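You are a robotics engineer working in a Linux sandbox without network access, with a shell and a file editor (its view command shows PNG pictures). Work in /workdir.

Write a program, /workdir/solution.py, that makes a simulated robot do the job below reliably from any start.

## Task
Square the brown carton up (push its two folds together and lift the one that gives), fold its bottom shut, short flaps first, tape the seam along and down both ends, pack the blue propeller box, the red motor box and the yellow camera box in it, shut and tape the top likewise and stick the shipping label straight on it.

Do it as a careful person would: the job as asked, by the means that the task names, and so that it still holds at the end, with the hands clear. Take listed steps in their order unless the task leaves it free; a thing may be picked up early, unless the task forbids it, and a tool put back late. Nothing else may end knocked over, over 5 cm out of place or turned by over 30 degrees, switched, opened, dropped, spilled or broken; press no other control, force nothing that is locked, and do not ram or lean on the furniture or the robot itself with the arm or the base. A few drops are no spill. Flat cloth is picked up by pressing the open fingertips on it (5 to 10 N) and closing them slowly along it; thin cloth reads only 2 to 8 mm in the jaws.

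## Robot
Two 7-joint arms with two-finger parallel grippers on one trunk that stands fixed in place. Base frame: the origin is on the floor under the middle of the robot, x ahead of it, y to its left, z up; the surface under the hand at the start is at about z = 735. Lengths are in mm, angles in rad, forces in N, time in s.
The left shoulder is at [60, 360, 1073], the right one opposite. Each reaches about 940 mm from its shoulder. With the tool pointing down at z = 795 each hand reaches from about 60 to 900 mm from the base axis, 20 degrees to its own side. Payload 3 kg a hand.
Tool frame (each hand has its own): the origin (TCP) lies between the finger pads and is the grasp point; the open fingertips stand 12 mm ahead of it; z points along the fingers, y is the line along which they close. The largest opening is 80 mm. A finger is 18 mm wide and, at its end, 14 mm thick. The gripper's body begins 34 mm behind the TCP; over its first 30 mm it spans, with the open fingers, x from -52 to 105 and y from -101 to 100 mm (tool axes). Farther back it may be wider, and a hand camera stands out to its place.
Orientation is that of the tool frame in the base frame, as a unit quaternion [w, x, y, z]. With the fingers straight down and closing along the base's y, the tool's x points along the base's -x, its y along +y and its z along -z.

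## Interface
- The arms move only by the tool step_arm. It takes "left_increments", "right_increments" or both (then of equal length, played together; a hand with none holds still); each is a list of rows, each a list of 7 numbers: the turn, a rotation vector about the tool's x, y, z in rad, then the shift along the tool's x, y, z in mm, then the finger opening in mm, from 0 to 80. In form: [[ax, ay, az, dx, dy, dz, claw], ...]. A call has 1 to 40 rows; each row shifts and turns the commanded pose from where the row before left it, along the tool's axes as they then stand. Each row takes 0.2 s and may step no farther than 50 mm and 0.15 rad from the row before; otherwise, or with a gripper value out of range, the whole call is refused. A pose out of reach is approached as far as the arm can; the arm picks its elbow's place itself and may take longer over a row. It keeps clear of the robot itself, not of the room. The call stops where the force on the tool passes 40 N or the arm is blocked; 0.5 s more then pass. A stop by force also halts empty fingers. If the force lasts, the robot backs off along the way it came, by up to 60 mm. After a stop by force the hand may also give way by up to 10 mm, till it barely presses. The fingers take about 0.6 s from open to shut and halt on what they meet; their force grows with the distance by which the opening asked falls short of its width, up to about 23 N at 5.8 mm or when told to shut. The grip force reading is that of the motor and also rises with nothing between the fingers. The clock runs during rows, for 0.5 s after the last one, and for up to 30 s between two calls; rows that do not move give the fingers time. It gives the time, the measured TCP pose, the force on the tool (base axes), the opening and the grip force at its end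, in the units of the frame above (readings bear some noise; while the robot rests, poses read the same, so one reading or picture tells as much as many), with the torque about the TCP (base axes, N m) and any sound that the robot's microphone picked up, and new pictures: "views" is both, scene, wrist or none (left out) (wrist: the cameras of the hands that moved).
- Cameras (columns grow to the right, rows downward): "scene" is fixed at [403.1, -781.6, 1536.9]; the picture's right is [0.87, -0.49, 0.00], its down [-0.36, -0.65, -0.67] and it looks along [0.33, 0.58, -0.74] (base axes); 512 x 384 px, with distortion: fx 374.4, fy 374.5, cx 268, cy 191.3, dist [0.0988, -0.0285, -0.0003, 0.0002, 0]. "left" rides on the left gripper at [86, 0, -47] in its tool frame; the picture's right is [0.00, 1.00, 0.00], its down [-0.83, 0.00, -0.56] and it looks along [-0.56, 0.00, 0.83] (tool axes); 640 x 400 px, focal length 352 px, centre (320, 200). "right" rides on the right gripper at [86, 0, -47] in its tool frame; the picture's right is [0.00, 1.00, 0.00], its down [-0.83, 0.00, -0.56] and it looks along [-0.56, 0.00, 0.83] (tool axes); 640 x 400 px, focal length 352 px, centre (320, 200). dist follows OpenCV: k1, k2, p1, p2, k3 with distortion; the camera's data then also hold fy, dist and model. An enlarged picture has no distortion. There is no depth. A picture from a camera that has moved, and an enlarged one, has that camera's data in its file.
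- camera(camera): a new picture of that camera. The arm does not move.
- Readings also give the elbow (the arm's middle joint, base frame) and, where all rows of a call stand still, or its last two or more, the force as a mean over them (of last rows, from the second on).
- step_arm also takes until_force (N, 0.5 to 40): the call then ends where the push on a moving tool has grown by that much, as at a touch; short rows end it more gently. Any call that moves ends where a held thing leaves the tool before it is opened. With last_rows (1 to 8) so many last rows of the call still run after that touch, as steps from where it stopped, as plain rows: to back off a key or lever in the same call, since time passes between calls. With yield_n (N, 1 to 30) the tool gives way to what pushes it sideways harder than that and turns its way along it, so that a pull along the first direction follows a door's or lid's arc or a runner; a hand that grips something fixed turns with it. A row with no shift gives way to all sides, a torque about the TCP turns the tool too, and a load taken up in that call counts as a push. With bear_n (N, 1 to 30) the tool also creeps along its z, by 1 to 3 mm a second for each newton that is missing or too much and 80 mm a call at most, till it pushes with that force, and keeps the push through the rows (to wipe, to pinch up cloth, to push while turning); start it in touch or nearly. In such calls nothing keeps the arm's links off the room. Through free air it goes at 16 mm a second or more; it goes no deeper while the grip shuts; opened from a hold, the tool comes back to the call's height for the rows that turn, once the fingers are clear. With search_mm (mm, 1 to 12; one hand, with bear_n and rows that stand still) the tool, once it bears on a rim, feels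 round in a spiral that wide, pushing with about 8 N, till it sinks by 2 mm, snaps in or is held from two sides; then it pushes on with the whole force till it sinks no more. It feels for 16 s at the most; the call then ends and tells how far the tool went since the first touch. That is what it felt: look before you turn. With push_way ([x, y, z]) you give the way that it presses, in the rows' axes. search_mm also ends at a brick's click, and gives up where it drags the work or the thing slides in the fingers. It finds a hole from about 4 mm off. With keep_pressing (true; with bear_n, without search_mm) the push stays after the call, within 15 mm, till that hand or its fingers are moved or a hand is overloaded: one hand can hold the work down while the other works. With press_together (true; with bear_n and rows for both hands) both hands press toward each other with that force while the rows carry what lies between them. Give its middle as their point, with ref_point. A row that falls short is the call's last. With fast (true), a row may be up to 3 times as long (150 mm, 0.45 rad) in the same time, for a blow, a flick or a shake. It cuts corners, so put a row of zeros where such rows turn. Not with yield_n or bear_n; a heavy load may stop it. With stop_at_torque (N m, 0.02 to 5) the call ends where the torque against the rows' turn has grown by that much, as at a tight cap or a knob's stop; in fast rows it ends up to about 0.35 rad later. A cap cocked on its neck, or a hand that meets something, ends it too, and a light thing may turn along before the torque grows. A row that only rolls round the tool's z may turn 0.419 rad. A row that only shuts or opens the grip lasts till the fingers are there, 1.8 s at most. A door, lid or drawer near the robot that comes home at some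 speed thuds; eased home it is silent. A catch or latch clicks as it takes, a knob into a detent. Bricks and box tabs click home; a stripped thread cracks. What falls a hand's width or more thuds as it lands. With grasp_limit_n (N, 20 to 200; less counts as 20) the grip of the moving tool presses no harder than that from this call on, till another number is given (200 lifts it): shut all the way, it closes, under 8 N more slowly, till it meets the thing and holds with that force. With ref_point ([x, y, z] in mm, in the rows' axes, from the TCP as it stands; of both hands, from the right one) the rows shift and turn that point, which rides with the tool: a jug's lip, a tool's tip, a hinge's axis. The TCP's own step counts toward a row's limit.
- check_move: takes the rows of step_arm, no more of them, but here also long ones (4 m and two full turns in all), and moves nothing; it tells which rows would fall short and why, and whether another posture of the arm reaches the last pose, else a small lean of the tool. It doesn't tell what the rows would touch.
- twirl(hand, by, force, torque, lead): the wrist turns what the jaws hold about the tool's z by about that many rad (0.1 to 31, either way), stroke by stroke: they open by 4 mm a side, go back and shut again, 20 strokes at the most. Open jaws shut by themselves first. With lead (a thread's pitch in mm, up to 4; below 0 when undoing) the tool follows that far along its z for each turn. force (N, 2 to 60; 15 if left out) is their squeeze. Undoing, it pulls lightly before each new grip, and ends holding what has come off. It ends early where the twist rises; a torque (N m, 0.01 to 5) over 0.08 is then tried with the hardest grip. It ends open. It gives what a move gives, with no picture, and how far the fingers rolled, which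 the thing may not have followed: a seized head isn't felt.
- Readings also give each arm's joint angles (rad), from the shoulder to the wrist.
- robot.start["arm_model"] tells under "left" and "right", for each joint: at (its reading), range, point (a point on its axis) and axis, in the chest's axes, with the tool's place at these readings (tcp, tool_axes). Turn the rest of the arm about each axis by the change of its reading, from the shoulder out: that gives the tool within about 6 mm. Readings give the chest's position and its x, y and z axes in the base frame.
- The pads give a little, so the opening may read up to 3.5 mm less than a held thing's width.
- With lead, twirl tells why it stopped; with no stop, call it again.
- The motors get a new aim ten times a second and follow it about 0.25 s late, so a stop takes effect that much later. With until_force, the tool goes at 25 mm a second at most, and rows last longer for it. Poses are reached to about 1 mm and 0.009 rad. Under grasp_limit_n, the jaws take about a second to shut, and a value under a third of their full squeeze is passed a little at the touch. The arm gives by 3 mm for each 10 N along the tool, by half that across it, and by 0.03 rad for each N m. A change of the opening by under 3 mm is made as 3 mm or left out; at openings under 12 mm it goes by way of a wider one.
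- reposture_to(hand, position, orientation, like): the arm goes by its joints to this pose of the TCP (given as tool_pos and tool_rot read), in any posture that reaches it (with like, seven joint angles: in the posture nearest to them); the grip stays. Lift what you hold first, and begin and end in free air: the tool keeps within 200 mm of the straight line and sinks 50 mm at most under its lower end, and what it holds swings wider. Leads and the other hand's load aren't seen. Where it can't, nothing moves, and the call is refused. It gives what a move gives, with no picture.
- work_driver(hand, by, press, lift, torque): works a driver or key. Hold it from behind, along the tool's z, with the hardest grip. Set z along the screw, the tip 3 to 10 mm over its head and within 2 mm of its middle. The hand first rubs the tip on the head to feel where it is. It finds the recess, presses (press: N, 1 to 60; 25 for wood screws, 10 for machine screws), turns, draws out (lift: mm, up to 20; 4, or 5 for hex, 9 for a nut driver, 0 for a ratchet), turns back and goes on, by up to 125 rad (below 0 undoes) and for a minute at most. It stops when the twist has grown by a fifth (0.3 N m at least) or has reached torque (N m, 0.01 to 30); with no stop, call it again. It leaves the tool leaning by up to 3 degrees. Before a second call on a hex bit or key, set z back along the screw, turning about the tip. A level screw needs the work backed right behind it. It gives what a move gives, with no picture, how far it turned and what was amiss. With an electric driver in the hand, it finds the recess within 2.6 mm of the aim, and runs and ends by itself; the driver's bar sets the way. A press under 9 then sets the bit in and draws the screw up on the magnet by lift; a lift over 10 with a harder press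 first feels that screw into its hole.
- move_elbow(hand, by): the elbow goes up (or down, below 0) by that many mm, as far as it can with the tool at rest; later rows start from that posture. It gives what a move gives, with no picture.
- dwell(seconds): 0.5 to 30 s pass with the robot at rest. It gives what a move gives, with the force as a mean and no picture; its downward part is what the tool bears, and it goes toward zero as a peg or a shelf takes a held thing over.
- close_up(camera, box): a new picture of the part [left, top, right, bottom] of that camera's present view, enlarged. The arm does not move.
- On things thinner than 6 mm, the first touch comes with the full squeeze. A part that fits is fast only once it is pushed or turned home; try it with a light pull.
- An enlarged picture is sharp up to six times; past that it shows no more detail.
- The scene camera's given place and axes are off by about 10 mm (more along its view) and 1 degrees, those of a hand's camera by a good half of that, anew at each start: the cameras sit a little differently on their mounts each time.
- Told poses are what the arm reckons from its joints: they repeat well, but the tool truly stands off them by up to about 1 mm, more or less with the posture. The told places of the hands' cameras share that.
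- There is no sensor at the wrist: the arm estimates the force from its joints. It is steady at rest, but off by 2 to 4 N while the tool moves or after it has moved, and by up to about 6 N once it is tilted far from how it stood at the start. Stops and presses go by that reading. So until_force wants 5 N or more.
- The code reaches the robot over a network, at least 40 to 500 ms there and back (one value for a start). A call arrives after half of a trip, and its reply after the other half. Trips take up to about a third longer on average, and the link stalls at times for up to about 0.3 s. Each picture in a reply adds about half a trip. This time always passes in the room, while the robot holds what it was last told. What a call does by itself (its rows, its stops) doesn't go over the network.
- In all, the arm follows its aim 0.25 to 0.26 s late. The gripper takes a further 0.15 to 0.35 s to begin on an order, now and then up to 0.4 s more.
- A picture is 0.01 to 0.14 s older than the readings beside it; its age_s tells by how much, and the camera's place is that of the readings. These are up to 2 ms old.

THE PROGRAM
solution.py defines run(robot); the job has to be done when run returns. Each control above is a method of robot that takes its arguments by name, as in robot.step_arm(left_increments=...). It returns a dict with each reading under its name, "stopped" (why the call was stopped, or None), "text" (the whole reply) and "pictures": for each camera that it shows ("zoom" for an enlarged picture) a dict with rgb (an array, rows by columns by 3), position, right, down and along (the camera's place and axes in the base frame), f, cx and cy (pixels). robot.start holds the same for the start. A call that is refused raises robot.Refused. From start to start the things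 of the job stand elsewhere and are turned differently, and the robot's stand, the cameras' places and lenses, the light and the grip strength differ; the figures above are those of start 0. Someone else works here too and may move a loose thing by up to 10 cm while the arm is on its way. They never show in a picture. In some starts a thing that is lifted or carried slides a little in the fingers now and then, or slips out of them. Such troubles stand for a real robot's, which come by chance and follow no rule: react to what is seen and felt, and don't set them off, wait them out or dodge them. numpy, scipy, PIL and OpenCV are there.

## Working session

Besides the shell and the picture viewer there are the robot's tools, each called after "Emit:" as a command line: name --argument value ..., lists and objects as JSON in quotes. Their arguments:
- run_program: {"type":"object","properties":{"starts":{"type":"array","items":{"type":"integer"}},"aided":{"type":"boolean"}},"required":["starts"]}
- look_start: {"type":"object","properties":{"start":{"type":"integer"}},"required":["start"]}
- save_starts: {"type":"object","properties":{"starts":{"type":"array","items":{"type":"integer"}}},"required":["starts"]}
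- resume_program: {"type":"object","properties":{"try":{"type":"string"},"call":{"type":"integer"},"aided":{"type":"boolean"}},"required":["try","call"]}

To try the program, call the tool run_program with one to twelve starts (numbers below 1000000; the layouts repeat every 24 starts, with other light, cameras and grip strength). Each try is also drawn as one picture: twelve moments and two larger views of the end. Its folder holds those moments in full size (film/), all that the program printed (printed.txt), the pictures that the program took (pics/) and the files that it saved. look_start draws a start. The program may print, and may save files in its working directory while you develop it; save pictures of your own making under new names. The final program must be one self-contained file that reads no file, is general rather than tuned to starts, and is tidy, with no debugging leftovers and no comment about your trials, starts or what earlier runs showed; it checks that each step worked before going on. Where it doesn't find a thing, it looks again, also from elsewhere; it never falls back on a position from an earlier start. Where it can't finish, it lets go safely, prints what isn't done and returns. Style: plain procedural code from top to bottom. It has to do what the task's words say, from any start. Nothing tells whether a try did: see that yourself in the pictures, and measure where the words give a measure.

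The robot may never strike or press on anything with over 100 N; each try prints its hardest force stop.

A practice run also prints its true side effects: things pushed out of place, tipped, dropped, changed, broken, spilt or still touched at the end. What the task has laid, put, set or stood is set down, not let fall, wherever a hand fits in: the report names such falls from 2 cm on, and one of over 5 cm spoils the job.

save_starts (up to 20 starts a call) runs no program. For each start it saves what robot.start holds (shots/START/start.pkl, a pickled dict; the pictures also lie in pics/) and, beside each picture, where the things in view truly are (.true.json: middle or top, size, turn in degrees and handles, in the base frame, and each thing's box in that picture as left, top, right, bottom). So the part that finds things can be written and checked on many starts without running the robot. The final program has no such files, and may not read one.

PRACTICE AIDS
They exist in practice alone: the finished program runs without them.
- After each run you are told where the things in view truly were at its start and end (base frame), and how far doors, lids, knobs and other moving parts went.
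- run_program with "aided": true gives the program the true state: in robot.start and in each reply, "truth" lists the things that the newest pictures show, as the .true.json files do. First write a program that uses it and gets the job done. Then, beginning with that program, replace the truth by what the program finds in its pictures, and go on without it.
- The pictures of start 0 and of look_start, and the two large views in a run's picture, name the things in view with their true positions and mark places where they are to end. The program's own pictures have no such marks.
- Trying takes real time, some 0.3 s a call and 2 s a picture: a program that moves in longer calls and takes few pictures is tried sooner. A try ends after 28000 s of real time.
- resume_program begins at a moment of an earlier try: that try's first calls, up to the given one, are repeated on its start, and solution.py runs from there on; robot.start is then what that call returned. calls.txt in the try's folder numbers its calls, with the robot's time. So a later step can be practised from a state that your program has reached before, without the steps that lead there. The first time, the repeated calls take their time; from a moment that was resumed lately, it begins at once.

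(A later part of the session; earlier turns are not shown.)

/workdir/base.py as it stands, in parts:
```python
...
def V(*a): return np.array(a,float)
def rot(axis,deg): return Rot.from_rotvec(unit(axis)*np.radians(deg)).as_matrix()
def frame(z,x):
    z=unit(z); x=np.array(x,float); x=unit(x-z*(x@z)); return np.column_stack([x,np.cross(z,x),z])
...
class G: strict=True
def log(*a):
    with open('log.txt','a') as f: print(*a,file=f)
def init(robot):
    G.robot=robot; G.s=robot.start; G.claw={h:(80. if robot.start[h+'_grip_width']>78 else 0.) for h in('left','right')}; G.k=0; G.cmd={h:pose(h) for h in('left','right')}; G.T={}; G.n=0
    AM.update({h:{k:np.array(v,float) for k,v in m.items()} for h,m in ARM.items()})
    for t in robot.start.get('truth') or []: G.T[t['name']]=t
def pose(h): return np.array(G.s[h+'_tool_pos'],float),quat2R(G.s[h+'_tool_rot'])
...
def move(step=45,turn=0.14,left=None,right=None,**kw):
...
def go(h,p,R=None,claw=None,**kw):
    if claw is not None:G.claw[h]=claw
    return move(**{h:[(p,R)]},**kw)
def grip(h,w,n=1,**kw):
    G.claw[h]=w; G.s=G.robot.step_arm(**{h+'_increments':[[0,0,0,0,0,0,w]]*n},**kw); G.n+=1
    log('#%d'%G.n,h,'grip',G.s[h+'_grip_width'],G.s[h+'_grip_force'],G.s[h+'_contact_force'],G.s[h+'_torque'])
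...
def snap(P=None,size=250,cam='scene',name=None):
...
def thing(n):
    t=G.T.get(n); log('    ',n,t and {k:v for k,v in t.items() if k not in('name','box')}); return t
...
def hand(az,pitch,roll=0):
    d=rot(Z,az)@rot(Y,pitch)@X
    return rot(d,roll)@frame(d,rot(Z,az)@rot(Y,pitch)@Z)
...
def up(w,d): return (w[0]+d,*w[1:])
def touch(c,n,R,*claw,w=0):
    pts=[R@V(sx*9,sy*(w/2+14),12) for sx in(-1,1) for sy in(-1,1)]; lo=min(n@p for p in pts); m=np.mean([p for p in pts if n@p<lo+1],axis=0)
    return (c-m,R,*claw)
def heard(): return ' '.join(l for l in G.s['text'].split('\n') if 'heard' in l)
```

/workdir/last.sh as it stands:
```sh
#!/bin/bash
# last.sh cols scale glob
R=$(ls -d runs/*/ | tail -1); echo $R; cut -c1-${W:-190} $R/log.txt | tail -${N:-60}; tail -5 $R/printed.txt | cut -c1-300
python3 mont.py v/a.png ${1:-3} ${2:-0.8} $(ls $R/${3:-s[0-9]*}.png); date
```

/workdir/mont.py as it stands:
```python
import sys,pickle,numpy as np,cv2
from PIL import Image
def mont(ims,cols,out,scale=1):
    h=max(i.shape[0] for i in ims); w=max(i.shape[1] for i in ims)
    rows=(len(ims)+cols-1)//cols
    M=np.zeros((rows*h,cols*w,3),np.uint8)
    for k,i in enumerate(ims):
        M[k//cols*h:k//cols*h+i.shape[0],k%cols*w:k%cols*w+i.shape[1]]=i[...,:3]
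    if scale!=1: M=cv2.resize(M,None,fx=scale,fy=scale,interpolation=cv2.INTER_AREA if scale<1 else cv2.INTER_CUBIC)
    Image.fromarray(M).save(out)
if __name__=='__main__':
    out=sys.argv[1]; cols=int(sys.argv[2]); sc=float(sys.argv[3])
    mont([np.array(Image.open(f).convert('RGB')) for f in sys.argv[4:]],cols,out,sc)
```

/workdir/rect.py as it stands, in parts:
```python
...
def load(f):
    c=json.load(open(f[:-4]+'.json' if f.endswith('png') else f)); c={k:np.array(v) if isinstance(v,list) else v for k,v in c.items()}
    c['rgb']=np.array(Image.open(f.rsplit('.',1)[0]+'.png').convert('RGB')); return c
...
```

View /workdir/v/a.png

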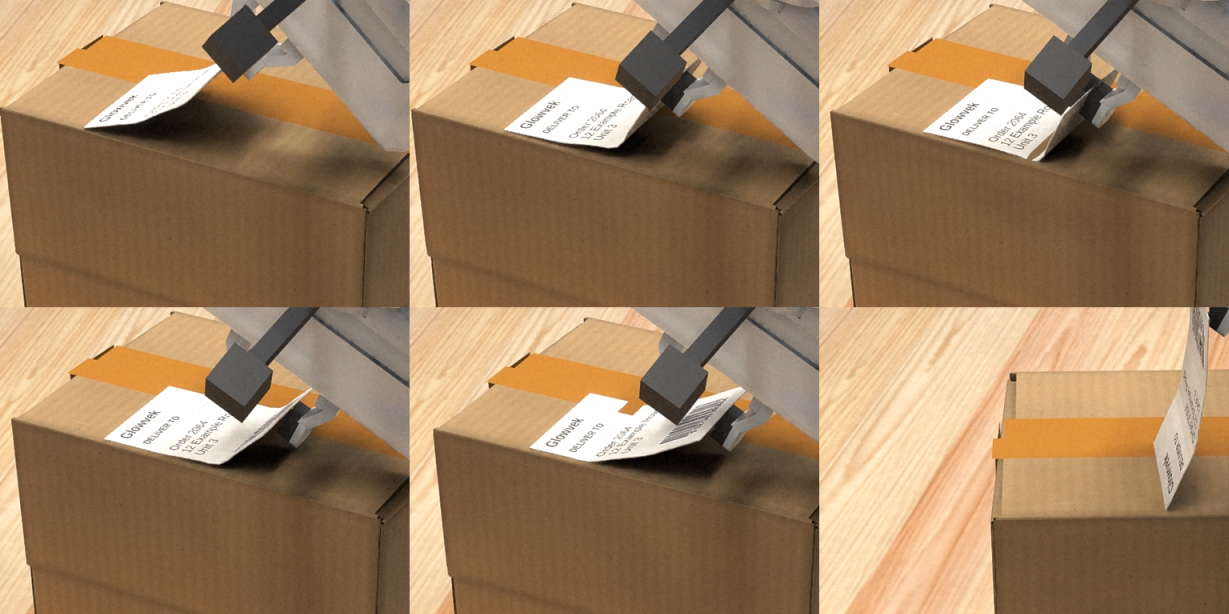

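```bash
cd /workdir; for r in 031 033; do echo == $r; sed -n '/^def run/,$p' runs/${r}_start8/solution.py; tail -22 runs/${r}_start8/log.txt | cut -c1-200; done; echo; sed -n '/^def run/,$p' runs/026_start8/solution.py;  sed -n '/^def run/,$p' runs/027_start8/solution.py
```

```text
== 031
def run(robot):
    init(robot); G.claw={'left':0,'right':0}
    AZ=163; T=rot(Z,AZ)@X; L=np.cross(T,Z)
    C=V(653,-99,923.75); E=C+T*123.3; G.cmd['right']=gun(E+Z*6,T,55)
    def g(P,tau,**kw): move(right=[gun(P,T,tau)],step=8,**kw); log('      tq',G.s['right_torque'],heard())
    w=touch(C-T*10+L*50,Z,hand(AZ+100,50),0); G.cmd['left']=up(w,-Z*10)[:2]
    move(left=[up(w,-Z*14)],step=5)
    move(right=[gun(E+Z*6+T*10,T,60),gun(E+T*14,T,60),gun(E+T*14-Z*10,T,60)],step=5); log(heard()); f0=V(*G.s['right_contact_force'])@T
    d=14
    for z in(10,10,10,10,25,40,55,70,82):
        f=V(*G.s['right_contact_force'])@T-f0; d-=np.clip((8-f)*.7,-4,4); log('d',round(d,1),'f',round(f,1)); g(E+T*d-Z*z,60)
    tr()
    for tau in(50,46,43,40,37):
        g(E+T*(d+3)-Z*82,tau)
        if 'snap' in heard(): break
    g(E+T*30-Z*80,46); g(E+T*80-Z*40,46); snap([540,-60,880],120)
    move(left=[up(w,Z*15),up(w,L*100+Z*80)],right=[gun(E+T*80+Z*60,T,40),gun(E-L*250+Z*100,T,40)]); snap([600,-80,880],150)
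    move(left=[campose(E-Z*30,-T*.8-L*.4-Z*.45,300,Z)]); snap(cam='left')
      tq [0.35, 1.03, 0.16] 
#14 r (431,-31,992) e (-5,1,2) F (-13,3,-1) g22 
      tq [0.23, 0.93, 0.1] 
#15 r (439,-34,997) e (-7,3,3) F (-18,6,3) g22 
      tq [0.29, 0.98, 0.14] 
#16 r (447,-36,1002) e (-8,4,4) F (-24,6,7) g22 
      tq [0.32, 1.23, 0.03] 
#17 r (455,-38,1007) e (-9,4,5) F (-26,6,11) g22 
      tq [0.34, 1.24, 0.22] 
#18 r (404,-23,994) e (0,0,2) F (1,0,-4) g22 
      tq [0.17, 0.4, 0.53] 
#19 r (356,-8,1034) e (0,0,1) F (2,0,-5) g22 
      tq [0.24, 0.4, 0.44] 
   snap s01
    T (635,-183,871,-15,90) bbF=90 btF=2 fbF=90 lbF=91 lW=88 rbF=94
#22 l (707,42,1019) e (0,-1,0) F (-2,0,-2) g0 
#22 r (375,-275,1184) e (0,0,2) F (0,2,-3) g22 
   snap s02
    T (631,-183,871,-15,90) bbF=90 fbF=90 lbF=91 lW=88 rbF=94
#25 l (383,82,949) e (-1,1,0) F (0,-2,-3) g0 
   snap s03
    T (631,-183,871,-15,90) bbF=90 fbF=90 lbF=91 lW=88
== 033
def run(robot):
    init(robot); G.claw={'left':30,'right':0}
    Lb=V(805,185,810); snap(Lb,70)
    R=hand(0,40,-90); P=V(759,185,810)
    d=R[:,2]
    move(left=[(V(450,230,1020),pose('left')[1])]); post('left',V(600,190,1020),R,[.6,.5,0,2,-1.5,2.4,.5])
    move(left=[(P-d*100,R),(P-X*45,R)]); snap(cam='left'); move(left=[(P,R)],step=8); snap(Lb,70); grip('left',0,3); snap(Lb,70); log(heard())
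    for k in(10,25,50,90,130):
        move(left=[(P+V(-.3*k,0,k*.8),R)],step=6); log(heard()); snap(Lb+V(-20,0,k*.4),90); thing('shipping label')
    thing('label feeder')
     shipping label {'centre': [809.0, 185.0, 822.0], 'size': [76.0, 114.0, 0.0], 'yaw': -90.0, 'tilt': 0, 'foot_top_z': [810.0, 833.0]}
#16 l (752,185,830) e (-1,-2,0) F (3,-3,-2) g0 

   snap s06
    T  bbF=90 fbF=90
     shipping label {'centre': [797.0, 185.0, 823.0], 'size': [76.0, 114.0, 0.0], 'yaw': -90.0, 'tilt': 1, 'foot_top_z': [810.0, 836.0]}
#19 l (744,185,850) e (-2,-2,0) F (2,-3,-1) g0 

   snap s07
    T  bbF=90 fbF=90
     shipping label {'centre': [787.0, 185.0, 833.0], 'size': [76.0, 114.0, 0.0], 'yaw': -90.0, 'tilt': 23, 'foot_top_z': [810.0, 855.0]}
#22 l (732,185,882) e (-1,-1,0) F (2,-2,-2) g0 

   snap s08
    T  bbF=90 fbF=90
     shipping label {'centre': [766.0, 186.0, 849.0], 'size': [76.0, 114.0, 0.0], 'yaw': -90.0, 'tilt': 45, 'foot_top_z': [810.0, 888.0]}
#25 l (720,185,914) e (-2,-2,0) F (2,0,-3) g0 

   snap s09
    T  bbF=90 fbF=90 lW=88
     shipping label {'centre': [750.0, 185.0, 877.0], 'size': [76.0, 114.0, 0.0], 'yaw': -90.0, 'tilt': 51, 'foot_top_z': [835.0, 920.0]}
     label feeder {'centre': [831.0, 185.0, 772.0], 'size': [120.0, 118.0, 75.0], 'yaw': -90.0, 'tilt': 0, 'foot_top_z': [735.0, 810.0]}

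def run(robot):
    init(robot); G.claw={'left':0,'right':0}
    C=V(651.5,-99.5,922); AZ=155; T=rot(Z,AZ)@X; L=np.cross(T,Z)
    def P(s,phi,r=55):
        f=np.radians(phi); n=s*L*np.cos(f)+Z*np.sin(f)
        return touch(C+s*L*86.5+r*(Z*np.cos(f)-s*L*np.sin(f))+1.75*n+s*T*25,n,hand(AZ+s*90,42),0)
    move(left=[(V(691,20,1140),),up(P(1,0),L*60+Z*150),up(P(1,0),L*40)],right=[(V(560,-330,1140),),up(P(-1,0),-L*60+Z*150),up(P(-1,0),-L*40)]); tr()
    log(G.s['left_joint angles'],G.s['right_joint angles'])
    for ph in((0,15,30),(45,60),(75,85),(92,),(98,),(105,)):
        move(left=[P(1,f) for f in ph],right=[P(-1,f) for f in ph],step=8); tr()
    snap([650,-100,850],250)
    move(left=[P(1,f) for f in (80,60,40)]+[up(P(1,40),L*60+Z*80)],right=[P(-1,f) for f in (80,60,40)]+[up(P(-1,40),-L*60+Z*80)],step=15); snap([650,-100,850],250)
    C,AZ,T,L=carton()
    Rh=frame(-Z,T); H=C+T*85
    move(left=[(H+Z*150,Rh,70),(H+Z*80,Rh,70)],right=[(V(600,-450,950),DOWN,60)]); log(G.s['left_joint angles'])
    for f in(45,60,75,90,96):
        w=2*(86.5-72*np.sin(np.radians(f)))
        go('left',H+Z*(12+1.75+72*np.cos(np.radians(f))),claw=min(70,max(w,30)),step=5); tr()
    u=rot(Z,5)@X; R0=frame(-Z,-u); p0=V(680.6,-508.4,764)
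    move(right=[(p0+Z*80,R0,50)]); go('right',p0,step=15); grip('right',0,2); go('right',p0+Z*150,step=25)
    move(right=[gun(C-T*60+V(0,-200,120),T,30),gun(C-T*165+V(0,-100,60),T,0),gun(C-T*160-Z*53,T,-10)]); log(G.s['right_joint angles']); snap([720,-130,900],250); snap(cam='right')
def run(robot):
    init(robot); G.claw={'left':30,'right':0}
    C=V(652,-102,923.75); AZ=163; T=rot(Z,AZ)@X; L=np.cross(T,Z)
    G.cmd['left']=(V(571,-77,928),frame(-Z,T))
    E=C-T*123.3
    def g(P,tau,**kw): move(right=[gun(P,T,tau)],step=6,**kw); log('      tq',G.s['right_torque'],'LF',G.s['left_contact_force']); said()
    for d in(14,10,6,2): g(E-T*d-Z*55,-10)
    tr()
    for z in(40,20,0): g(E-T*4-Z*z,-10)
    for a in(30,60,90): g(E+6*(-T*np.cos(np.radians(a))+Z*np.sin(np.radians(a))),-10+a/6)
    snap(cam='left')
    for d in(20,50,80): g(E+T*d+Z*6,10)
    snap(cam='left'); snap([720,-130,930],150)
```

```bash
cd /workdir; cat base.py > solution.py; cat >> solution.py <<'E'
def run(robot):
    init(robot); G.claw={'left':0,'right':0}
    D=rot(Z,-14)@X; L=np.cross(Z,D); O=V(656,-100,923.75)+L*45
    def W(a,h,p): return (O+D*a+Z*h,hand(-14,p,-90))
    u=rot(Z,5)@X; R0=frame(-Z,-u); p0=V(680.6,-508.4,764)
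    move(right=[(V(500,-480,1100),pose('right')[1]),(p0+Z*200,R0),(p0+Z*20,R0)]); go('right',p0+Z*1,step=8); grip('right',50,3); go('right',p0+Z*200); snap(p0,200); thing('red tape gun')
    w=touch(O-L*110+D*60,Z,hand(70,45),0)
    move(right=[up(w,Z*60-L*80),up(w,Z*20)]); move(right=[up(w,-Z*7)],step=6)
    move(left=[W(-38,27,65)],step=6); snap(O,90); thing('shipping label')
    grip('left',24,3); snap(O,90); thing('shipping label')
    for w in((-45,27,65),(-55,27,65),(-65,27,65),(-80,27,65)):
        move(left=[W(*w)],step=5); log(heard()); snap(O,90); thing('shipping label')
    move(left=[W(-100,110,65)],step=8); snap(O,90); thing('shipping label'); log(heard())
E
```

```text
(no output)
```

Emit:
resume_program --try "runs/034_start8" --call 292 --aided true

```text
start 8: the program ran to its end; ended at 323 s after 29 calls; force stops 0; side effects: order carton front bottom is still touched; picture: runs/035_start8/film.png
truly, at the start (base frame, mm): brown carton middle [705.0, -70.0, 737.0], turned -90.0 degrees; blue propeller box middle [747.0, 333.0, 750.0], turned 92.0 degrees; brown carton inside top [660.0, -70.0, 823.0], turned -90.0 degrees; red motor box middle [651.0, 280.0, 752.0], turned -178.0 degrees; yellow camera box middle [554.0, 326.0, 752.0], turned -17.0 degrees; shipping label middle [805.0, 185.0, 810.0], turned -90.0 degrees; brown carton back bottom flap middle [611.0, -240.0, 747.0], turned to 0.0 degrees (shut 90.0, open 0.0); brown carton back wall middle [705.0, -240.0, 747.0], turned to 178.0 degrees (shut 90.0, open 0.0); brown carton front bottom flap middle [611.0, -70.0, 737.0], turned to 0.0 degrees (shut 90.0, open 0.0); brown carton left bottom flap middle [615.0, -35.0, 744.0], turned to 0.0 degrees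 (shut 90.0, open 0.0); brown carton left wall middle [705.0, -35.0, 744.0], turned to 2.0 degrees (shut 90.0, open 0.0); brown carton back top flap middle [799.0, -240.0, 747.0], turned to 0.0 degrees (shut 90.0, open 0.0); brown carton front top flap middle [799.0, -70.0, 737.0], turned to 0.0 degrees (shut 90.0, open 0.0); brown carton left top flap middle [795.0, -35.0, 744.0], turned to 0.0 degrees (shut 90.0, open 0.0); red tape gun middle [719.0, -488.0, 764.0], turned 5.0 degrees
truly, at the end (base frame, mm): brown carton middle [629.0, -182.0, 871.0], turned -15.0 degrees; blue propeller box middle [747.0, 333.0, 750.0], turned 92.0 degrees; brown carton inside top [651.0, -98.0, 916.0], turned -15.0 degrees; red motor box middle [651.0, 280.0, 752.0], turned -178.0 degrees; yellow camera box middle [554.0, 326.0, 752.0], turned -17.0 degrees; shipping label middle [661.0, -53.0, 924.0], turned -104.0 degrees; brown carton front bottom flap middle [640.0, -140.0, 922.0], turned to 90.2 degrees (shut 90.0, open 0.0); brown carton right bottom flap middle [731.0, -117.0, 915.0], turned to 94.4 degrees (shut 90.0, open 0.0); brown carton right wall middle [772.0, -130.0, 871.0], turned to 87.7 degrees (shut 90.0, open 0.0); brown carton left bottom flap middle [578.0, -80.0, 918.0], turned to 90.3 degrees (shut 90.0, open 0.0); brown carton back bottom flap middle [668.0, -57.0, 922.0], turned to 90.2 degrees (shut 90.0, open 0.0); brown carton left wall middle [536.0, -67.0, 871.0], turned to 87.7 degrees (shut 90.0, open 0.0); brown carton back wall middle [679.0, -16.0, 871.0], turned to 92.3 degrees (shut 90.0, open 0.0); brown carton right top flap middle [772.0, -130.0, 781.0], turned to -0.0 degrees (shut 90.0, open 0.0); brown carton back top flap middle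 [679.0, -16.0, 778.0], turned to 1.0 degrees (shut 90.0, open 0.0); brown carton left top flap middle [536.0, -67.0, 782.0], turned to 0.0 degrees (shut 90.0, open 0.0)
truly, parts that move: brown carton back bottom flap turns from 90 (shut) to 0 (open) degrees: 0 at the start, 0 to 90.4 on the way, 90.2 at the end; brown carton back wall turns from 90 (shut) to 0 (open) degrees: 178 at the start, 92.2 to 178 on the way, 92.3 at the end; brown carton front bottom flap turns from 90 (shut) to 0 (open) degrees: 0 at the start, 0 to 90.2 on the way, 90.2 at the end; brown carton left bottom flap turns from 90 (shut) to 0 (open) degrees: 0 at the start, 0 to 90.4 on the way, 90.3 at the end; brown carton left wall turns from 90 (shut) to 0 (open) degrees: 2 at the start, 2 to 87.8 on the way, 87.7 at the end; brown carton back top flap turns from 90 (shut) to 0 (open) degrees: 0 at the start, 0 to 1.3 on the way, 1 at the end; brown carton front top flap turns from 90 (shut) to 0 (open) degrees: 0 at the start, 0 to 0 on the way, 0 at the end; brown carton left top flap turns from 90 (shut) to 0 (open) degrees: 0 at the start, 0 to 0 on the way, 0 at the end
```

```bash
cd /workdir; ./last.sh 4 0.6
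```

```text
runs/035_start8/
#1 r (681,-508,784) e (-2,-1,-1) F (0,1,-4) g22 
#2 r (681,-508,765) e (-2,-1,0) F (0,0,0) g22 
#3 right grip 49.8 0.0 [-0.5, 0.1, 0.7] [0.03, -0.05, 0.16]
#4 r (681,-508,964) e (-2,-1,-1) F (0,1,0) g50 
   snap s01
    T (629,-181,871,-15,90) bbF=90 fbF=90 lbF=90 lW=88 rbF=94
     red tape gun {'centre': [718.0, -489.0, 764.0], 'size': [307.0, 125.0, 58.0], 'yaw': 5.0, 'tilt': 0, 'foot_top_z': [735.0, 793.0], 'handles': [[626.0, -514.0, 764.0]]}
#7 r (698,-180,959) e (-1,-1,-1) F (-1,-1,1) g0 
#8 r (698,-180,932) e (-1,0,7) F (-1,1,16) g0 
#9 l (630,-47,951) e (0,0,1) F (1,-2,0) g0 
   snap s02
    T (629,-182,871,-15,90) bbF=90 fbF=90 lbF=90 lW=88 rbF=94
     shipping label {'centre': [672.0, -55.0, 941.0], 'size': [76.0, 114.0, 0.0], 'yaw': -104.0, 'tilt': 0, 'foot_top_z': [924.0, 959.0]}
#12 left grip 24.4 0.0 [1.4, -1.8, -1.1] [0.41, 0.24, 0.03]
   snap s03
    T (629,-182,871,-15,90) bbF=90 fbF=90 lbF=90 lW=88 rbF=94
     shipping label {'centre': [666.0, -54.0, 939.0], 'size': [76.0, 114.0, 0.0], 'yaw': -104.0, 'tilt': 6, 'foot_top_z': [924.0, 954.0]}
#15 l (623,-45,951) e (0,0,1) F (4,-1,-1) g24 

   snap s04
    T (629,-182,871,-15,90) bbF=90 fbF=90 lbF=90 lW=88 rbF=94
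     shipping label {'centre': [664.0, -53.0, 937.0], 'size': [76.0, 114.0, 0.0], 'yaw': -104.0, 'tilt': 14, 'foot_top_z': [924.0, 951.0]}
#18 l (614,-43,951) e (-1,-1,1) F (2,0,-2) g24 

   snap s05
    T (629,-182,871,-15,90) bbF=90 fbF=90 lbF=90 lW=88 rbF=94
     shipping label {'centre': [662.0, -53.0, 930.0], 'size': [76.0, 114.0, 0.0], 'yaw': -104.0, 'tilt': 1, 'foot_top_z': [924.0, 936.0]}
#21 l (604,-41,951) e (0,-1,1) F (2,-2,-2) g24 

   snap s06
    T (629,-182,871,-15,90) bbF=90 fbF=90 lbF=90 lW=88 rbF=94
     shipping label {'centre': [661.0, -53.0, 924.0], 'size': [76.0, 114.0, 0.0], 'yaw': -104.0, 'tilt': 0, 'foot_top_z': [924.0, 924.0]}
#24 l (589,-37,951) e (0,0,0) F (2,-1,-1) g24 

   snap s07
    T (629,-182,871,-15,90) bbF=90 fbF=90 lbF=90 lW=88 rbF=94
     shipping label {'centre': [661.0, -53.0, 924.0], 'size': [76.0, 114.0, 0.0], 'yaw': -104.0, 'tilt': 0, 'foot_top_z': [924.0, 924.0]}
#27 l (570,-32,1034) e (0,-1,0) F (0,0,-4) g24 
   snap s08
    T (629,-182,871,-15,90) bbF=90 fbF=90 lbF=90 lW=88 rbF=94
     shipping label {'centre': [661.0, -53.0, 924.0], 'size': [76.0, 114.0, 0.0], 'yaw': -104.0, 'tilt': 0, 'foot_top_z': [924.0, 924.0]}

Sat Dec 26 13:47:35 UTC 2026
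```

View /workdir/v/a.png

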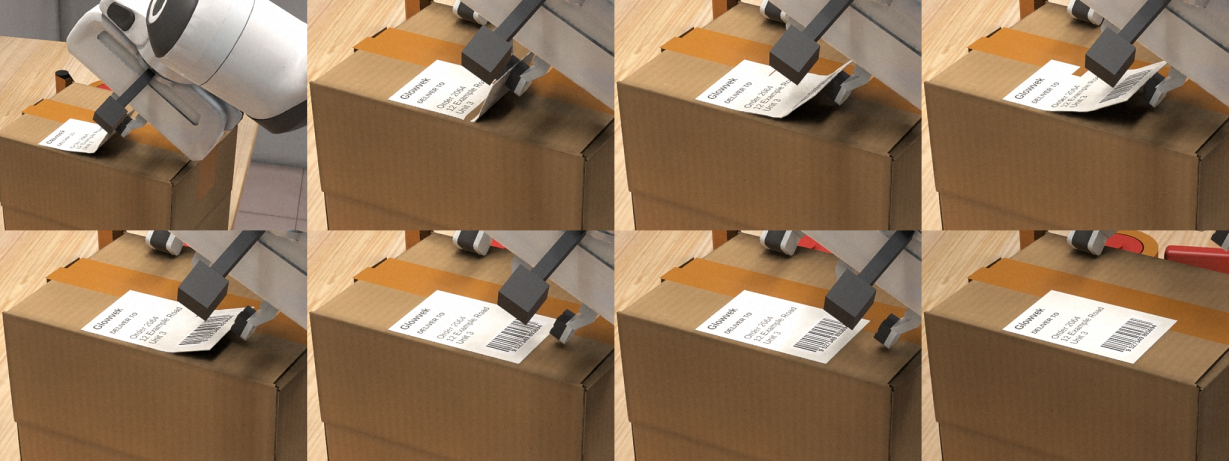

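```bash
cd /workdir
cat rect.py; cat lay.py; cat > t.py <<'E'
import pickle,json,numpy as np,cv2
def proj(p,P):
    d=P-np.array(p['position']); z=d@p['along']; x=d@p['right']/z; y=d@p['down']/z
    k=p.get('dist',[0]*5); r=x*x+y*y; s=1+k[0]*r+k[1]*r*r
    return np.stack([p['cx']+p['f']*x*s,p['cy']+p.get('fy',p['f'])*y*s],-1).astype(np.float32)
for n in range(24):
    s=pickle.load(open(f'shots/{n}/start.pkl','rb')); p=s['pictures']['scene']
    T={}
    for c in('scene','left','right'):
        for t in json.load(open(f'shots/{n}/pics/000_{c}.true.json'))['things']: T[t['name']]=t
    xs=np.arange(380,640,2.); ys=np.arange(-800,600,5.); XX,YY=np.meshgrid(xs,ys); uv=proj(p,np.stack([XX,YY,735+0*XX],-1))
    im=cv2.remap(p['rgb'],uv[...,0],uv[...,1],cv2.INTER_LINEAR).astype(float); w=(im[...,0]-im[...,2])/(im.sum(-1)+30)
    prof=np.mean(w,0); d=prof[4:]-prof[:-4]; e=xs[2:-2][d.argmax()]
    L=T['shipping label']; c=T.get('brown carton',{'centre':[0,0],'yaw':0}); g=T.get('red tape gun',{'centre':[0,0]})
    E=round(e/50)*50; a=np.radians(L['yaw']+90); D=np.array([np.cos(a),np.sin(a)]); N=np.array([-D[1],D[0]]); F=np.array(L['centre'][:2])+26*D
    print(n,e,E,'c',int(c['centre'][0]-E),c['centre'][1],c['yaw'],'label',L['centre'][0]-E,L['centre'][1],L['yaw'],'feeder FR corner',np.round(F-60*D-59*N-[E,0]),'BR',np.round(F+60*D-59*N-[E,0]),'gun',g['centre'][0]-E,g['centre'][1])
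E
python3 t.py
```

```text
import json,numpy as np,cv2
from PIL import Image
def load(f):
    c=json.load(open(f[:-4]+'.json' if f.endswith('png') else f)); c={k:np.array(v) if isinstance(v,list) else v for k,v in c.items()}
    c['rgb']=np.array(Image.open(f.rsplit('.',1)[0]+'.png').convert('RGB')); return c
def rect(c,O,U,W,ur,wr,res=.3,st=20):
    xs=np.arange(*ur,res); ys=np.arange(wr[1],wr[0],-res); A,B=np.meshgrid(xs,ys)
    P=np.array(O)+A[...,None]*np.array(U)+B[...,None]*np.array(W)-c['position']
    z=P@c['along']; u=c['cx']+c['f']*(P@c['right'])/z; v=c['cy']+c['f']*(P@c['down'])/z
    o=cv2.remap(c['rgb'],(u-.5).astype('f4'),(v-.5).astype('f4'),cv2.INTER_CUBIC); g=o.copy()
    if st:
      for x in range(-1000,1000,st):
        i=int((x-xs[0])/res); cv2.line(g,(i,0),(i,3000),(0,255,0) if x else (255,0,0),1)
        j=int((ys[0]-x)/res); cv2.line(g,(0,j),(3000,j),(0,255,0) if x else (255,0,0),1)
      o=cv2.addWeighted(o,.6,g,.4,0)
      for x in range(-1000,1000,st):
        cv2.putText(o,str(x),(int((x-xs[0])/res),12),0,.35,(0,0,255)); cv2.putText(o,str(x),(0,int((ys[0]-x)/res)),0,.35,(0,0,255))
    return o
import json,glob,pickle
for s in range(24):
    T={}
    for f in glob.glob(f'shots/{s}/pics/*.true.json'):
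        d=json.load(open(f))
        for t in (d if isinstance(d,list) else d.get('things',d)): T[t['name']]=t
    def q(n):
        t=T.get(n); return '%4d %4d %4d|'%(t['centre'][0],t['centre'][1],t['yaw']) if t else '      -       |'
    sc=pickle.load(open(f'shots/{s}/start.pkl','rb'))['pictures']['scene']['position']
    print('%2d'%s,*[q(n) for n in('brown carton','red tape gun','shipping label','blue propeller box','red motor box','yellow camera box')],[int(v) for v in sc])
0 498.0 500 c 184 -241.0 -96.0 label 378.0 0.0 -126.0 feeder FR corner [316. -28.] BR [413. -98.] gun -500 0
1 538.0 550 c 207 -221.0 -87.0 label 243.0 194.0 -119.0 feeder FR corner [185. 159.] BR [290. 101.] gun -550 0
2 480.0 500 c 144 -67.0 -102.0 label 327.0 158.0 -86.0 feeder FR corner [297.  97.] BR [417. 105.] gun -500 0
3 538.0 550 c 164 -214.0 -76.0 label 355.0 75.0 -80.0 feeder FR corner [332.  11.] BR [450.  32.] gun -550 0
4 604.0 600 c 68 -87.0 -97.0 label 289.0 118.0 -64.0 feeder FR corner [284.  50.] BR [392. 103.] gun -600 0
5 618.0 600 c 170 -228.0 -95.0 label 246.0 39.0 -103.0 feeder FR corner [200. -11.] BR [317. -38.] gun -600 0
6 516.0 500 c 162 -179.0 -77.0 label 297.0 54.0 -66.0 feeder FR corner [290. -14.] BR [400.  35.] gun 203.0 -563.0
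7 598.0 600 c 161 -243.0 -94.0 label 220.0 94.0 -98.0 feeder FR corner [178.  40.] BR [297.  24.] gun -600 0
8 506.0 500 c 205 -70.0 -90.0 label 305.0 185.0 -90.0 feeder FR corner [271. 126.] BR [391. 126.] gun 219.0 -488.0
9 502.0 500 c 173 -100.0 -67.0 label 331.0 68.0 -101.0 feeder FR corner [286.  17.] BR [404.  -6.] gun -500 0
10 420.0 400 c 244 -124.0 -97.0 label 390.0 82.0 -96.0 feeder FR corner [350.  27.] BR [469.  14.] gun 338.0 -514.0
11 542.0 550 c 218 -254.0 -116.0 label 325.0 -15.0 -113.0 feeder FR corner [271. -56.] BR [ 381. -103.] gun -550 0
12 442.0 450 c -450 0 0 label 359.0 -38.0 -74.0 feeder FR corner [ 343. -104.] BR [458. -71.] gun 209.0 -662.0
13 602.0 600 c 55 -108.0 -82.0 label 239.0 268.0 -115.0 feeder FR corner [183. 229.] BR [292. 178.] gun -600 0
14 570.0 550 c 120 -109.0 -82.0 label 319.0 242.0 -99.0 feeder FR corner [276. 189.] BR [395. 170.] gun 266.0 -506.0
15 634.0 650 c 105 -220.0 -90.0 label 205.0 35.0 -90.0 feeder FR corner [171. -24.] BR [291. -24.] gun -650 0
16 506.0 500 c 206 -152.0 -94.0 label 334.0 176.0 -93.0 feeder FR corner [297. 119.] BR [417. 113.] gun -500 0
17 532.0 550 c 198 -165.0 -95.0 label 307.0 89.0 -90.0 feeder FR corner [273.  30.] BR [393.  30.] gun -550 0
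18 492.0 500 c 124 -235.0 -91.0 label 336.0 65.0 -76.0 feeder FR corner [317.  -0.] BR [434.  29.] gun -500 0
19 460.0 450 c 234 -137.0 -121.0 label 302.0 120.0 -97.0 feeder FR corner [261.  66.] BR [380.  51.] gun -450 0
20 448.0 450 c 139 -142.0 -81.0 label 364.0 70.0 -107.0 feeder FR corner [314.  24.] BR [429. -12.] gun -450 0
21 454.0 450 c 205 -220.0 -90.0 label 305.0 35.0 -90.0 feeder FR corner [271. -24.] BR [391. -24.] gun -450 0
22 552.0 550 c 155 -220.0 -90.0 label 255.0 35.0 -90.0 feeder FR corner [221. -24.] BR [341. -24.] gun -550 0
23 512.0 500 c 118 -203.0 -72.0 label 324.0 45.0 -87.0 feeder FR corner [293. -16.] BR [413.  -9.] gun -500 0
```

```bash
cd /workdir
for r in 017 018 022 023 024 025 028; do echo == $r; sed -n '/^def run/,$p' runs/${r}_start8/solution.py; done; tail -32 runs/017_start8/log.txt | cut -c1-120
```

```text
== 017
def run(robot):
    init(robot)
    move(right=[([705,-145,800],DOWN,80),([705,-145,766],)],left=[([520,200,950],)])
    go('right',[705,-145,754],step=3)
    go('right',[625,-165,754],step=10)
    go('right',[625,-165,800]); tr()
    c=G.T['brown carton']; Rc=rot(Z,c['yaw']+90); A=V(*c['centre'][:2],735)+Rc@V(0,120,0)
    def L(a,pre,up=0):
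        return A+Rc@V(0,max(9,52-60/np.tan(np.radians(a)))-pre,15+up),Rc@frame(-Z,Y),50
    def C(a,pre,dn=0,t=6):
        a=np.radians(a); R=Rc@rot(X,t)@DOWN; c=A+Rc@V(0,-240-170*np.cos(a)+pre,170*np.sin(a)+7.7*max(0,np.cos(a))-dn)
        return c-V(0,0,80*np.sin(np.radians(t)))-R@V(0,-40,12),R,80
    move(left=[L(2,-12,100),L(2,-12,15)],right=[C(2,-12,-100),C(2,-12,-14)])
    move(left=[L(2,-12)],right=[C(2,-12,-2)],step=3)
    move(left=[L(2,15)],right=[C(2,15,-2)],step=8); tr()
    for a,pre in [(4,15),(6,14),(9,10),(14,6),(20,5),(30,5),(45,5),(53,5),(60,5),(70,5),(80,5),(90,5)]:
        move(left=[L(a,pre)],right=[C(a,pre,-2)],step=6,turn=.06); tr()
    snap([625,-80,800],280)
    for k in range(4):
        dwell(20); log(G.s['time_s'],G.s['left_contact_force'],G.s['right_contact_force'],G.s['right_tool_pos']); tr()
    for a in (80,70,60,53,45,30):
        move(left=[L(a,0)],right=[C(a,-3,-2)],step=8); tr()
    dwell(10); tr(); snap([625,-80,800],280)
== 018
def run(robot):
    init(robot); G.claw={'left':50,'right':80}
    G.cmd['right']=(V(633,-164,915),rot(Z,-1)@rot(X,6)@DOWN)
    p,R=G.cmd['left']
    move(left=[(p+V(0,30,10),),(V(560,150,900),R,0)]); tr()
    R=hand(-70,15); H=V(591,29,800)
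    move(left=[(V(520,150,920),DOWN),(V(520,150,920),frame(-Z,-Y)),tip(V(530,100,850),R)]); log(G.s['left_joint angles']); tr()
    def P(phi,r=38):
        f=np.radians(phi); return H+r*V(-np.cos(f),-np.sin(f),0)+(3+12*np.sin(f))*V(-np.sin(f),np.cos(f),0)
    move(left=[tip(P(0)+V(0,20,0),R)]); tr()
    for phi in (0,15,30,45,60,75,85,92):
        move(left=[tip(P(phi),R)],step=6); tr()
    snap([600,-80,800],200)
    move(left=[tip(P(92)+V(-40,10,0),R),tip(P(92)+V(-70,120,60),R)],step=10); tr()
    snap([600,-80,800],200)
    for k in range(4):
        p,R=G.cmd['right']; go('right',p+V(0,-3,5),step=3); tr()
    snap([600,-80,800],200)
== 022
def run(robot):
    init(robot); G.claw={'left':0,'right':80}
    move(left=[(V(470,150,950),frame(-Z,-Y))],right=[(V(629,-150,960),DOWN),(V(629,-96,935),)]); sync()
    post('left',V(450,0,850),hand(0,0),[.9,.8,0,2.1,-2.3,1.4,-.2])
    go('right',V(629,-96,915),DOWN,step=3)
    go('right',V(629,-77,915),step=4); tr()
    c=G.T['brown carton']; Rc=rot(Z,c['yaw']+90); O=V(*c['centre'][:2],792); R=Rc@hand(0,0)
    go('left',V(450,0,792),R)
    def P(phi,s=1,r=55):
        f=np.radians(phi); return tip(O+Rc@(V(-47,s*118,0)+r*V(-np.cos(f),-s*np.sin(f),0)+(2+14*abs(np.cos(f)))*V(-np.sin(f),s*np.cos(f),0)),R)
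    def back(w,d): return (w[0]-Rc@V(d,0,0),w[1])
    for top in (90,135):
        move(left=[back(P(40),60),P(35)],step=15); tr()
        for phi in range(45,top+1,15):
            move(left=[P(phi)],step=8); tr()
        snap([600,-80,800],200)
        move(left=[back(P(top),40),back(P(top),110)],step=8); tr(); log(G.s['left_joint angles'])
    for k in range(3):
        p,R=G.cmd['right']; go('right',p+V(0,-2,5),step=3); tr()
    snap([600,-80,800],200); snap(cam='left')
== 023
def run(robot):
    init(robot); G.claw={'left':0,'right':80}; G.cmd['right']=(V(629,-77,915),DOWN)
    Rc=rot(Z,2); O=V(632,-78,792); R=Rc@hand(0,0)
    def P(phi,s=1,r=55):
        f=np.radians(phi); return tip(O+Rc@(V(-47,s*118,0)+r*V(-np.cos(f),-s*np.sin(f),0)+(2+14*abs(np.cos(f)))*V(-np.sin(f),s*np.cos(f),0)),R)
    def back(w,d): return (w[0]-Rc@V(d,0,0),w[1])
    move(left=[(V(460,-11,792),R),back(P(-15,-1),50),P(-15,-1)],step=25); tr(); log(G.s['left_joint angles'])
    move(left=[P(p,-1) for p in range(0,136,15)],step=10); tr()
    move(left=[back(P(135,-1),40),back(P(135,-1),110)],step=12); tr()
    # plunge open
    G.claw['left']=80
    move(left=[tip(O+Rc@V(-130,0,0),R)],step=20); tr()
    for d in (-40,0,20,40,55,70):
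        move(left=[tip(O+Rc@V(d,0,0),R)],step=8); tr()
    snap([600,-80,800],200)
    move(left=[tip(O+Rc@V(-150,0,0),R)],step=12); tr()
    go('right',V(629,-80,935),step=4); go('right',V(629,-200,1000)); tr()
    snap([600,-80,800],200); snap(cam='left')
== 024
def run(robot):
    init(robot); G.claw={'left':0,'right':80}; G.cmd['right']=(V(629,-77,915),DOWN)
    Rc=rot(Z,2); O=V(632,-78,792); R=Rc@hand(0,0)
    grip('left',0,3)
    move(left=[tip(O+Rc@V(-20,0,0),R)],step=8); tr()
    move(left=[tip(O+Rc@V(-170,0,0),R)],step=15); tr()
    go('right',V(629,-80,935),step=4); go('right',V(560,-330,1000)); tr()
    snap([600,-80,800],200)
    c=G.T['brown carton back bottom flap']; log(c); Rc=rot(Z,G.T['brown carton']['yaw']+90)
    Rp=Rc@hand(0,0,-90); P=V(*c['centre'])+Rc@V(-15,0,0)
    go('left',V(440,P[1],P[2]),Rp,claw=50); log(G.s['left_joint angles'])
    go('left',P,step=15); grip('left',0,2); tr()
    # carton middle relative to the pinch
    M=P+Rc@V(15+94,0,-87)
    ws=[]
    for a in range(0,91,15):
        f=np.radians(a); m=V(M[0]+(615-M[0])*a/90,M[1],735+137*np.sin(f)+87*np.cos(f)+25)
        Q=Rc@rot(Y,a)@Rc.T; ws.append((m+Q@(P-M),Q@Rp))
    move(left=ws[:1],step=10); tr(); snap([600,-80,850],250)
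    move(left=ws[1:4],step=25); snap([600,-80,850],250)
    move(left=ws[4:],step=25); snap([600,-80,850],250); log(G.s['left_joint angles'])
    p,R=G.cmd['left']; go('left',p-V(0,0,24),step=5); tr(); grip('left',30,3); go('left',p+V(-10,0,40)); snap([600,-80,850],250)
== 025
def run(robot):
    init(robot); G.claw={'left':0,'right':80}
    p,R=G.cmd['left']; M=V(619,-73,0); C=V(650,-100,0); AZ=155
    ws=[]
    for k in range(1,6):
        Q=rot(Z,(AZ-92)*k/5); ws.append((M+(C-M)*k/5+Q@(p-M),Q@R))
    move(left=ws,step=25); p,R=G.cmd['left']; go('left',p-V(0,0,25),step=5); grip('left',30,3); go('left',p+V(0,0,40)); snap([650,-100,850],250)
    a,b=G.T['brown carton'],G.T['brown carton back wall']; C=(V(*a['centre'])+V(*b['centre']))/2; C[2]=922; AZ=a['yaw']+180; log(C,AZ,G.s['left_joint angles'])
    T=rot(Z,AZ)@X; L=np.cross(T,Z)
    def P(s,phi,r=55):
        f=np.radians(phi); R=hand(AZ+s*90,42); n=s*L*np.cos(f)+Z*np.sin(f)
        c=C+s*L*86.5+r*(Z*np.cos(f)-s*L*np.sin(f))+1.75*n+s*T*25
        ext=max(n@R@V(-sx*9,0,-12) for sx in(-1,1)); ext=max(-(n@R@V(sx*9,0,12)) for sx in(-1,1))
        return (c+n*ext-(R@V(0,0,12)-n*(n@R@V(0,0,12))),R,0)
    up=lambda w,d:(w[0]+d,*w[1:])
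    post('left',*up(P(1,0),L*50+Z*60)[:2],[.5,.5,0,1.8,-.6,1.8,-1.5]); post('right',*up(P(-1,0),-L*50+Z*60)[:2],[-.2,.5,0,1.8,.6,1.5,1.5])
    move(left=[up(P(1,0),L*15)],right=[up(P(-1,0),-L*15)]); tr()
    for ph in((0,15,30),(45,60),(75,85),(92,),(98,),(105,)):
        move(left=[P(1,f) for f in ph],right=[P(-1,f) for f in ph],step=8); tr()
    snap([650,-100,850],250)
    move(left=[P(1,f) for f in (80,60,40)]+[up(P(1,40),L*60+Z*60)],right=[P(-1,f) for f in (80,60,40)]+[up(P(-1,40),-L*60+Z*60)],step=15); snap([650,-100,850],250)
== 028
def run(robot):
    init(robot); G.claw={'left':30,'right':0}
    C=V(652,-102,923.75); AZ=163; T=rot(Z,AZ)@X; L=np.cross(T,Z)
    E=C-T*123.3; G.cmd['right']=gun(E+T*80+Z*6,T,10); C=V(653,-99,923.75); E=C+T*123.3
    def g(P,tau,**kw): move(right=[gun(P,T,tau)],step=8,**kw); log('      tq',G.s['right_torque'],[l for l in G.s['text'].split('\n') if 'heard' in l])
    p,R=pose('left'); move(left=[(p+Z*30,R),(p+Z*60+L*250,R)]); tr()
    move(left=[campose(E-Z*30,-T*.7-L*.6-Z*.45,300,Z)]); snap(cam='left')
    for d,tau in((-110,25),(-60,40),(-20,50),(0,55)): g(E+T*d+Z*6,tau); tr()
    for a in(30,60,90): g(E+(6+a/30)*(T*np.sin(np.radians(a))+Z*np.cos(np.radians(a))),58)
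    snap(cam='left')
    for z in(20,40,60): g(E+T*8-Z*z,58); tr()
    snap(cam='left')
    for tau in(48,40,32,24): g(E+T*(8+max(0,40-tau)*.4)-Z*60,tau); tr()
    snap(cam='left')
    g(E+T*25-Z*75,24); snap(cam='left'); g(E+T*50-Z*80,24); snap(cam='left')
    T ([636.0, -89.0, 737.0], -91.0, 0) bbF=0.0 btF=0.0 bW=89.7 fbF=0.1 ftF=0.1 lbF=0.0 ltF=0.0 lW=90.3
   snap s01
    T ([636.0, -89.0, 737.0], -91.0, 0) bbF=0.0 btF=0.0 bW=89.7 fbF=0.1 ftF=0.1 lbF=0.0 ltF=0.0 lW=90.3
51.8 [0.7, 9.9, 7.3] [-1.4, -8.7, 16.4] [635.0, -168.0, 923.7]
    T ([636.0, -91.0, 737.0], -91.0, 0) bbF=0.0 btF=0.0 bW=89.0 fbF=0.1 ftF=0.1 lbF=0.0 ltF=0.0 lW=91.1
72.4 [0.8, 8.9, 6.6] [-1.1, -8.3, 16.4] [635.0, -168.0, 923.7]
    T ([636.0, -92.0, 737.0], -91.0, 0) bbF=0.0 btF=0.0 bW=88.5 fbF=0.1 ftF=0.1 lbF=0.0 ltF=0.0 lW=91.5
93.1 [0.8, 8.1, 6.1] [-0.9, -8.1, 16.4] [635.1, -167.9, 923.7]
    T ([636.0, -93.0, 737.0], -91.0, 0) bbF=0.0 btF=0.0 bW=88.1 fbF=0.1 ftF=0.1 lbF=0.0 ltF=0.0 lW=91.9
113.8 [0.7, 7.6, 5.5] [-0.8, -7.8, 16.4] [635.1, -167.8, 923.7]
    T ([636.0, -94.0, 737.0], -91.0, 0) bbF=0.0 btF=0.0 bW=87.9 fbF=0.1 ftF=0.1 lbF=0.0 ltF=0.0 lW=92.2
#43 t116 left to [637.  73. 750.] err [ 0.2 -0.4  0.6] [-0.1  0.1  0.2] F [1.0, -1.7, -0.6] g 50.0 0.0 
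#43 t116 right to [ 632. -202.  914.] err [ 2.4 -1.6  7.6] [-1.  -0.4  0.1] F [2.3, -1.3, 15.4] g 79.9 0.0 
    T ([636.0, -94.0, 737.0], -91.0, 0) bbF=0.0 btF=0.0 bW=100.0 fbF=0.1 ftF=0.1 lbF=0.0 ltF=0.0 lW=80.0
#45 t117 left to [637.  62. 750.] err [0.2 0.3 0.1] [-0.1  0.1  0.1] F [-0.9, 2.1, -0.2] g 50.0 0.2 
#45 t117 right to [ 632. -231.  907.] err [ 1.9 -2.5  5.5] [-0.8 -0.2  0.1] F [1.8, -3.6, 10.4] g 79.9 0.1 
    T ([635.0, -92.0, 737.0], -91.0, 0) bbF=0.0 btF=0.0 bW=111.0 fbF=0.1 ftF=0.1 lbF=0.0 ltF=0.0 lW=69.0
#47 t118 left to [636.  49. 750.] err [0.6 0.3 0.4] [-0.3  0.   0.2] F [0.4, 4.7, 1.3] g 50.0 0.0 
#47 t118 right to [ 631. -257.  896.] err [ 1.8 -2.9  3.3] [-0.6 -0.1 -0. ] F [1.0, -3.5, 7.5] g 79.9 0.1 
    T ([635.0, -91.0, 737.0], -91.0, 0) bbF=0.0 btF=0.0 bW=121.4 fbF=0.1 ftF=0.1 lbF=0.0 ltF=0.0 lW=58.6
#49 t120 left to [636.  41. 750.] err [0. 1. 1.] [-0.1  0.1  0.1] F [0.6, 4.1, 1.1] g 50.0 0.1 
#49 t120 right to [ 631. -275.  885.] err [ 0.4 -2.1  1.2] [-0.3  0.1  0.1] F [-1.8, -2.1, 4.8] g 79.9 0.7 
    T ([634.0, -89.0, 737.0], -91.0, 0) bbF=0.0 btF=0.0 bW=129.1 fbF=0.1 ftF=0.1 lbF=0.0 ltF=0.0 lW=50.9
#51 t121 left to [636.  41. 750.] err [0.1 0.5 0.5] [0.  0.2 0.1] F [-0.1, 4.0, 2.2] g 50.0 0.4 
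#51 t121 right to [ 630. -293.  870.] err [ 0.7 -0.9  0.7] [-0.2  0.   0.1] F [0.6, -0.7, 3.8] g 79.9 0.0 
    T ([634.0, -89.0, 737.0], -91.0, 0) bbF=0.0 btF=0.0 bW=136.7 fbF=0.1 ftF=0.1 lbF=0.0 ltF=0.0 lW=43.3
#53 t123 left to [636.  41. 750.] err [ 0.  -0.3 -0.1] [-0.1  0.1  0.1] F [-0.2, 1.6, 1.2] g 50.0 0.2 
#53 t123 right to [ 630. -320.  836.] err [-0.5 -0.5 -0.7] [-0.   0.2  0.2] F [-0.9, 0.7, 1.3] g 79.9 0.0 
    T ([634.0, -89.0, 737.0], -91.0, 0) bbF=0.0 btF=0.0 bW=151.6 fbF=0.1 ftF=0.1 lbF=0.0 ltF=0.0 lW=28.4
    T ([634.0, -89.0, 737.0], -91.0, 0) bbF=0.0 btF=0.0 bW=151.6 fbF=0.1 ftF=0.1 lbF=0.0 ltF=0.0 lW=28.4
   snap s02
    T ([634.0, -89.0, 737.0], -91.0, 0) bbF=0.0 btF=0.0 bW=151.6 fbF=0.1 ftF=0.1 lbF=0.0 ltF=0.0 lW=28.4 rbF=-0.0
```

```bash
cd /workdir; python3 - <<'E'
import pickle,numpy as np,cv2
print(cv2.__version__)
for n in range(0,24,2):
    s=pickle.load(open(f'shots/{n}/start.pkl','rb')); p=s['pictures']['left']; q=s['pictures']['right']
    print(n,s['left_tool_pos'],s['right_tool_pos'],s['left_tool_rot'],s['chest position'],{k:v for k,v in p.items() if k in('f','cx','cy','dist','fy')},q['f'],q.get('dist'),p['rgb'].shape)
print(s.keys(),p.keys())
E
python3 mont.py v/a.png 3 0.6 shots/{1,5,11,12,19,20}/pics/000_right.png
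```

```text
4.12.0
0 [662.6, 159.6, 1046.5] [563.5, -284.6, 1047.9] [0.0, 0.0, 1.0, 0.0] [0.1, -0.0, 1072.8] {'f': 352.2, 'cx': 320.0, 'cy': 200.0} 352.2 None (400, 640, 3)
2 [519.1, 319.6, 1018.6] [600.7, -193.9, 1059.0] [0.0, 0.0, 1.0, 0.0] [0.1, -0.1, 1073.0] {'f': 352.2, 'cx': 320.0, 'cy': 200.0} 352.2 None (400, 640, 3)
4 [516.5, 208.0, 994.6] [496.4, -147.5, 1040.6] [0.0, 0.0, 1.0, 0.0] [-0.0, -0.3, 1073.0] {'f': 352.2, 'cx': 320.0, 'cy': 200.0} 352.2 None (400, 640, 3)
6 [503.5, 132.8, 1034.7] [565.4, -341.1, 1064.4] [0.0, 0.0, 1.0, 0.0] [-0.1, 0.0, 1073.0] {'f': 352.2, 'cx': 320.0, 'cy': 200.0} 352.2 None (400, 640, 3)
8 [431.5, 288.7, 1077.7] [631.4, -163.0, 1023.6] [0.0, 0.0, 1.0, 0.0] [0.1, -0.2, 1073.0] {'f': 352.2, 'cx': 320.0, 'cy': 200.0} 352.2 None (400, 640, 3)
10 [491.7, 266.6, 1012.4] [573.9, -312.4, 993.5] [0.0, 0.0, 1.0, 0.0] [-0.0, -0.2, 1073.1] {'f': 352.2, 'cx': 320.0, 'cy': 200.0} 352.2 None (400, 640, 3)
12 [419.3, 577.1, 1067.5] [533.9, -352.9, 991.8] [0.0, 0.0, 1.0, 0.0] [-0.0, 0.1, 1072.9] {'f': 352.2, 'cx': 320.0, 'cy': 200.0} 352.2 None (400, 640, 3)
14 [343.0, 670.2, 1003.6] [606.8, -230.4, 1032.8] [0.0, 0.0, 1.0, 0.0] [-0.2, -0.1, 1073.2] {'f': 352.2, 'cx': 320.0, 'cy': 200.0} 352.2 None (400, 640, 3)
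16 [582.8, 205.8, 1065.8] [570.3, -236.2, 1075.6] [0.0, 0.0, 1.0, 0.0] [0.0, 0.0, 1073.0] {'f': 352.2, 'cx': 320.0, 'cy': 200.0} 352.2 None (400, 640, 3)
18 [533.4, 128.8, 1077.8] [609.9, -314.1, 1031.1] [0.0, -0.001, 1.0, 0.0] [-0.0, 0.1, 1073.0] {'f': 352.2, 'cx': 320.0, 'cy': 200.0} 352.2 None (400, 640, 3)
20 [600.5, 213.9, 1071.8] [613.1, -243.2, 1074.7] [-0.001, 0.001, 1.0, 0.001] [-0.0, 0.2, 1073.0] {'f': 352.2, 'cx': 320.0, 'cy': 200.0} 352.2 None (400, 640, 3)
22 [534.8, 175.3, 981.2] [481.9, -337.4, 1049.0] [0.0, 0.0, 1.0, -0.001] [-0.3, 0.0, 1073.1] {'f': 352.2, 'cx': 320.0, 'cy': 200.0} 352.2 None (400, 640, 3)
dict_keys(['stopped', 'text', 'time_s', 'left_tool_pos', 'left_tool_rot', 'left_contact_force', 'left_torque', 'left_grip_width', 'left_grip_force', 'left_joint angles', 'left_elbow', 'right_tool_pos', 'right_tool_rot', 'right_contact_force', 'right_torque', 'right_grip_width', 'right_grip_force', 'right_joint angles', 'right_elbow', 'chest position', 'chest axes', 'pictures', 'arm_model']) dict_keys(['position', 'right', 'down', 'along', 'f', 'cx', 'cy', 'age_s', 'rgb'])
```

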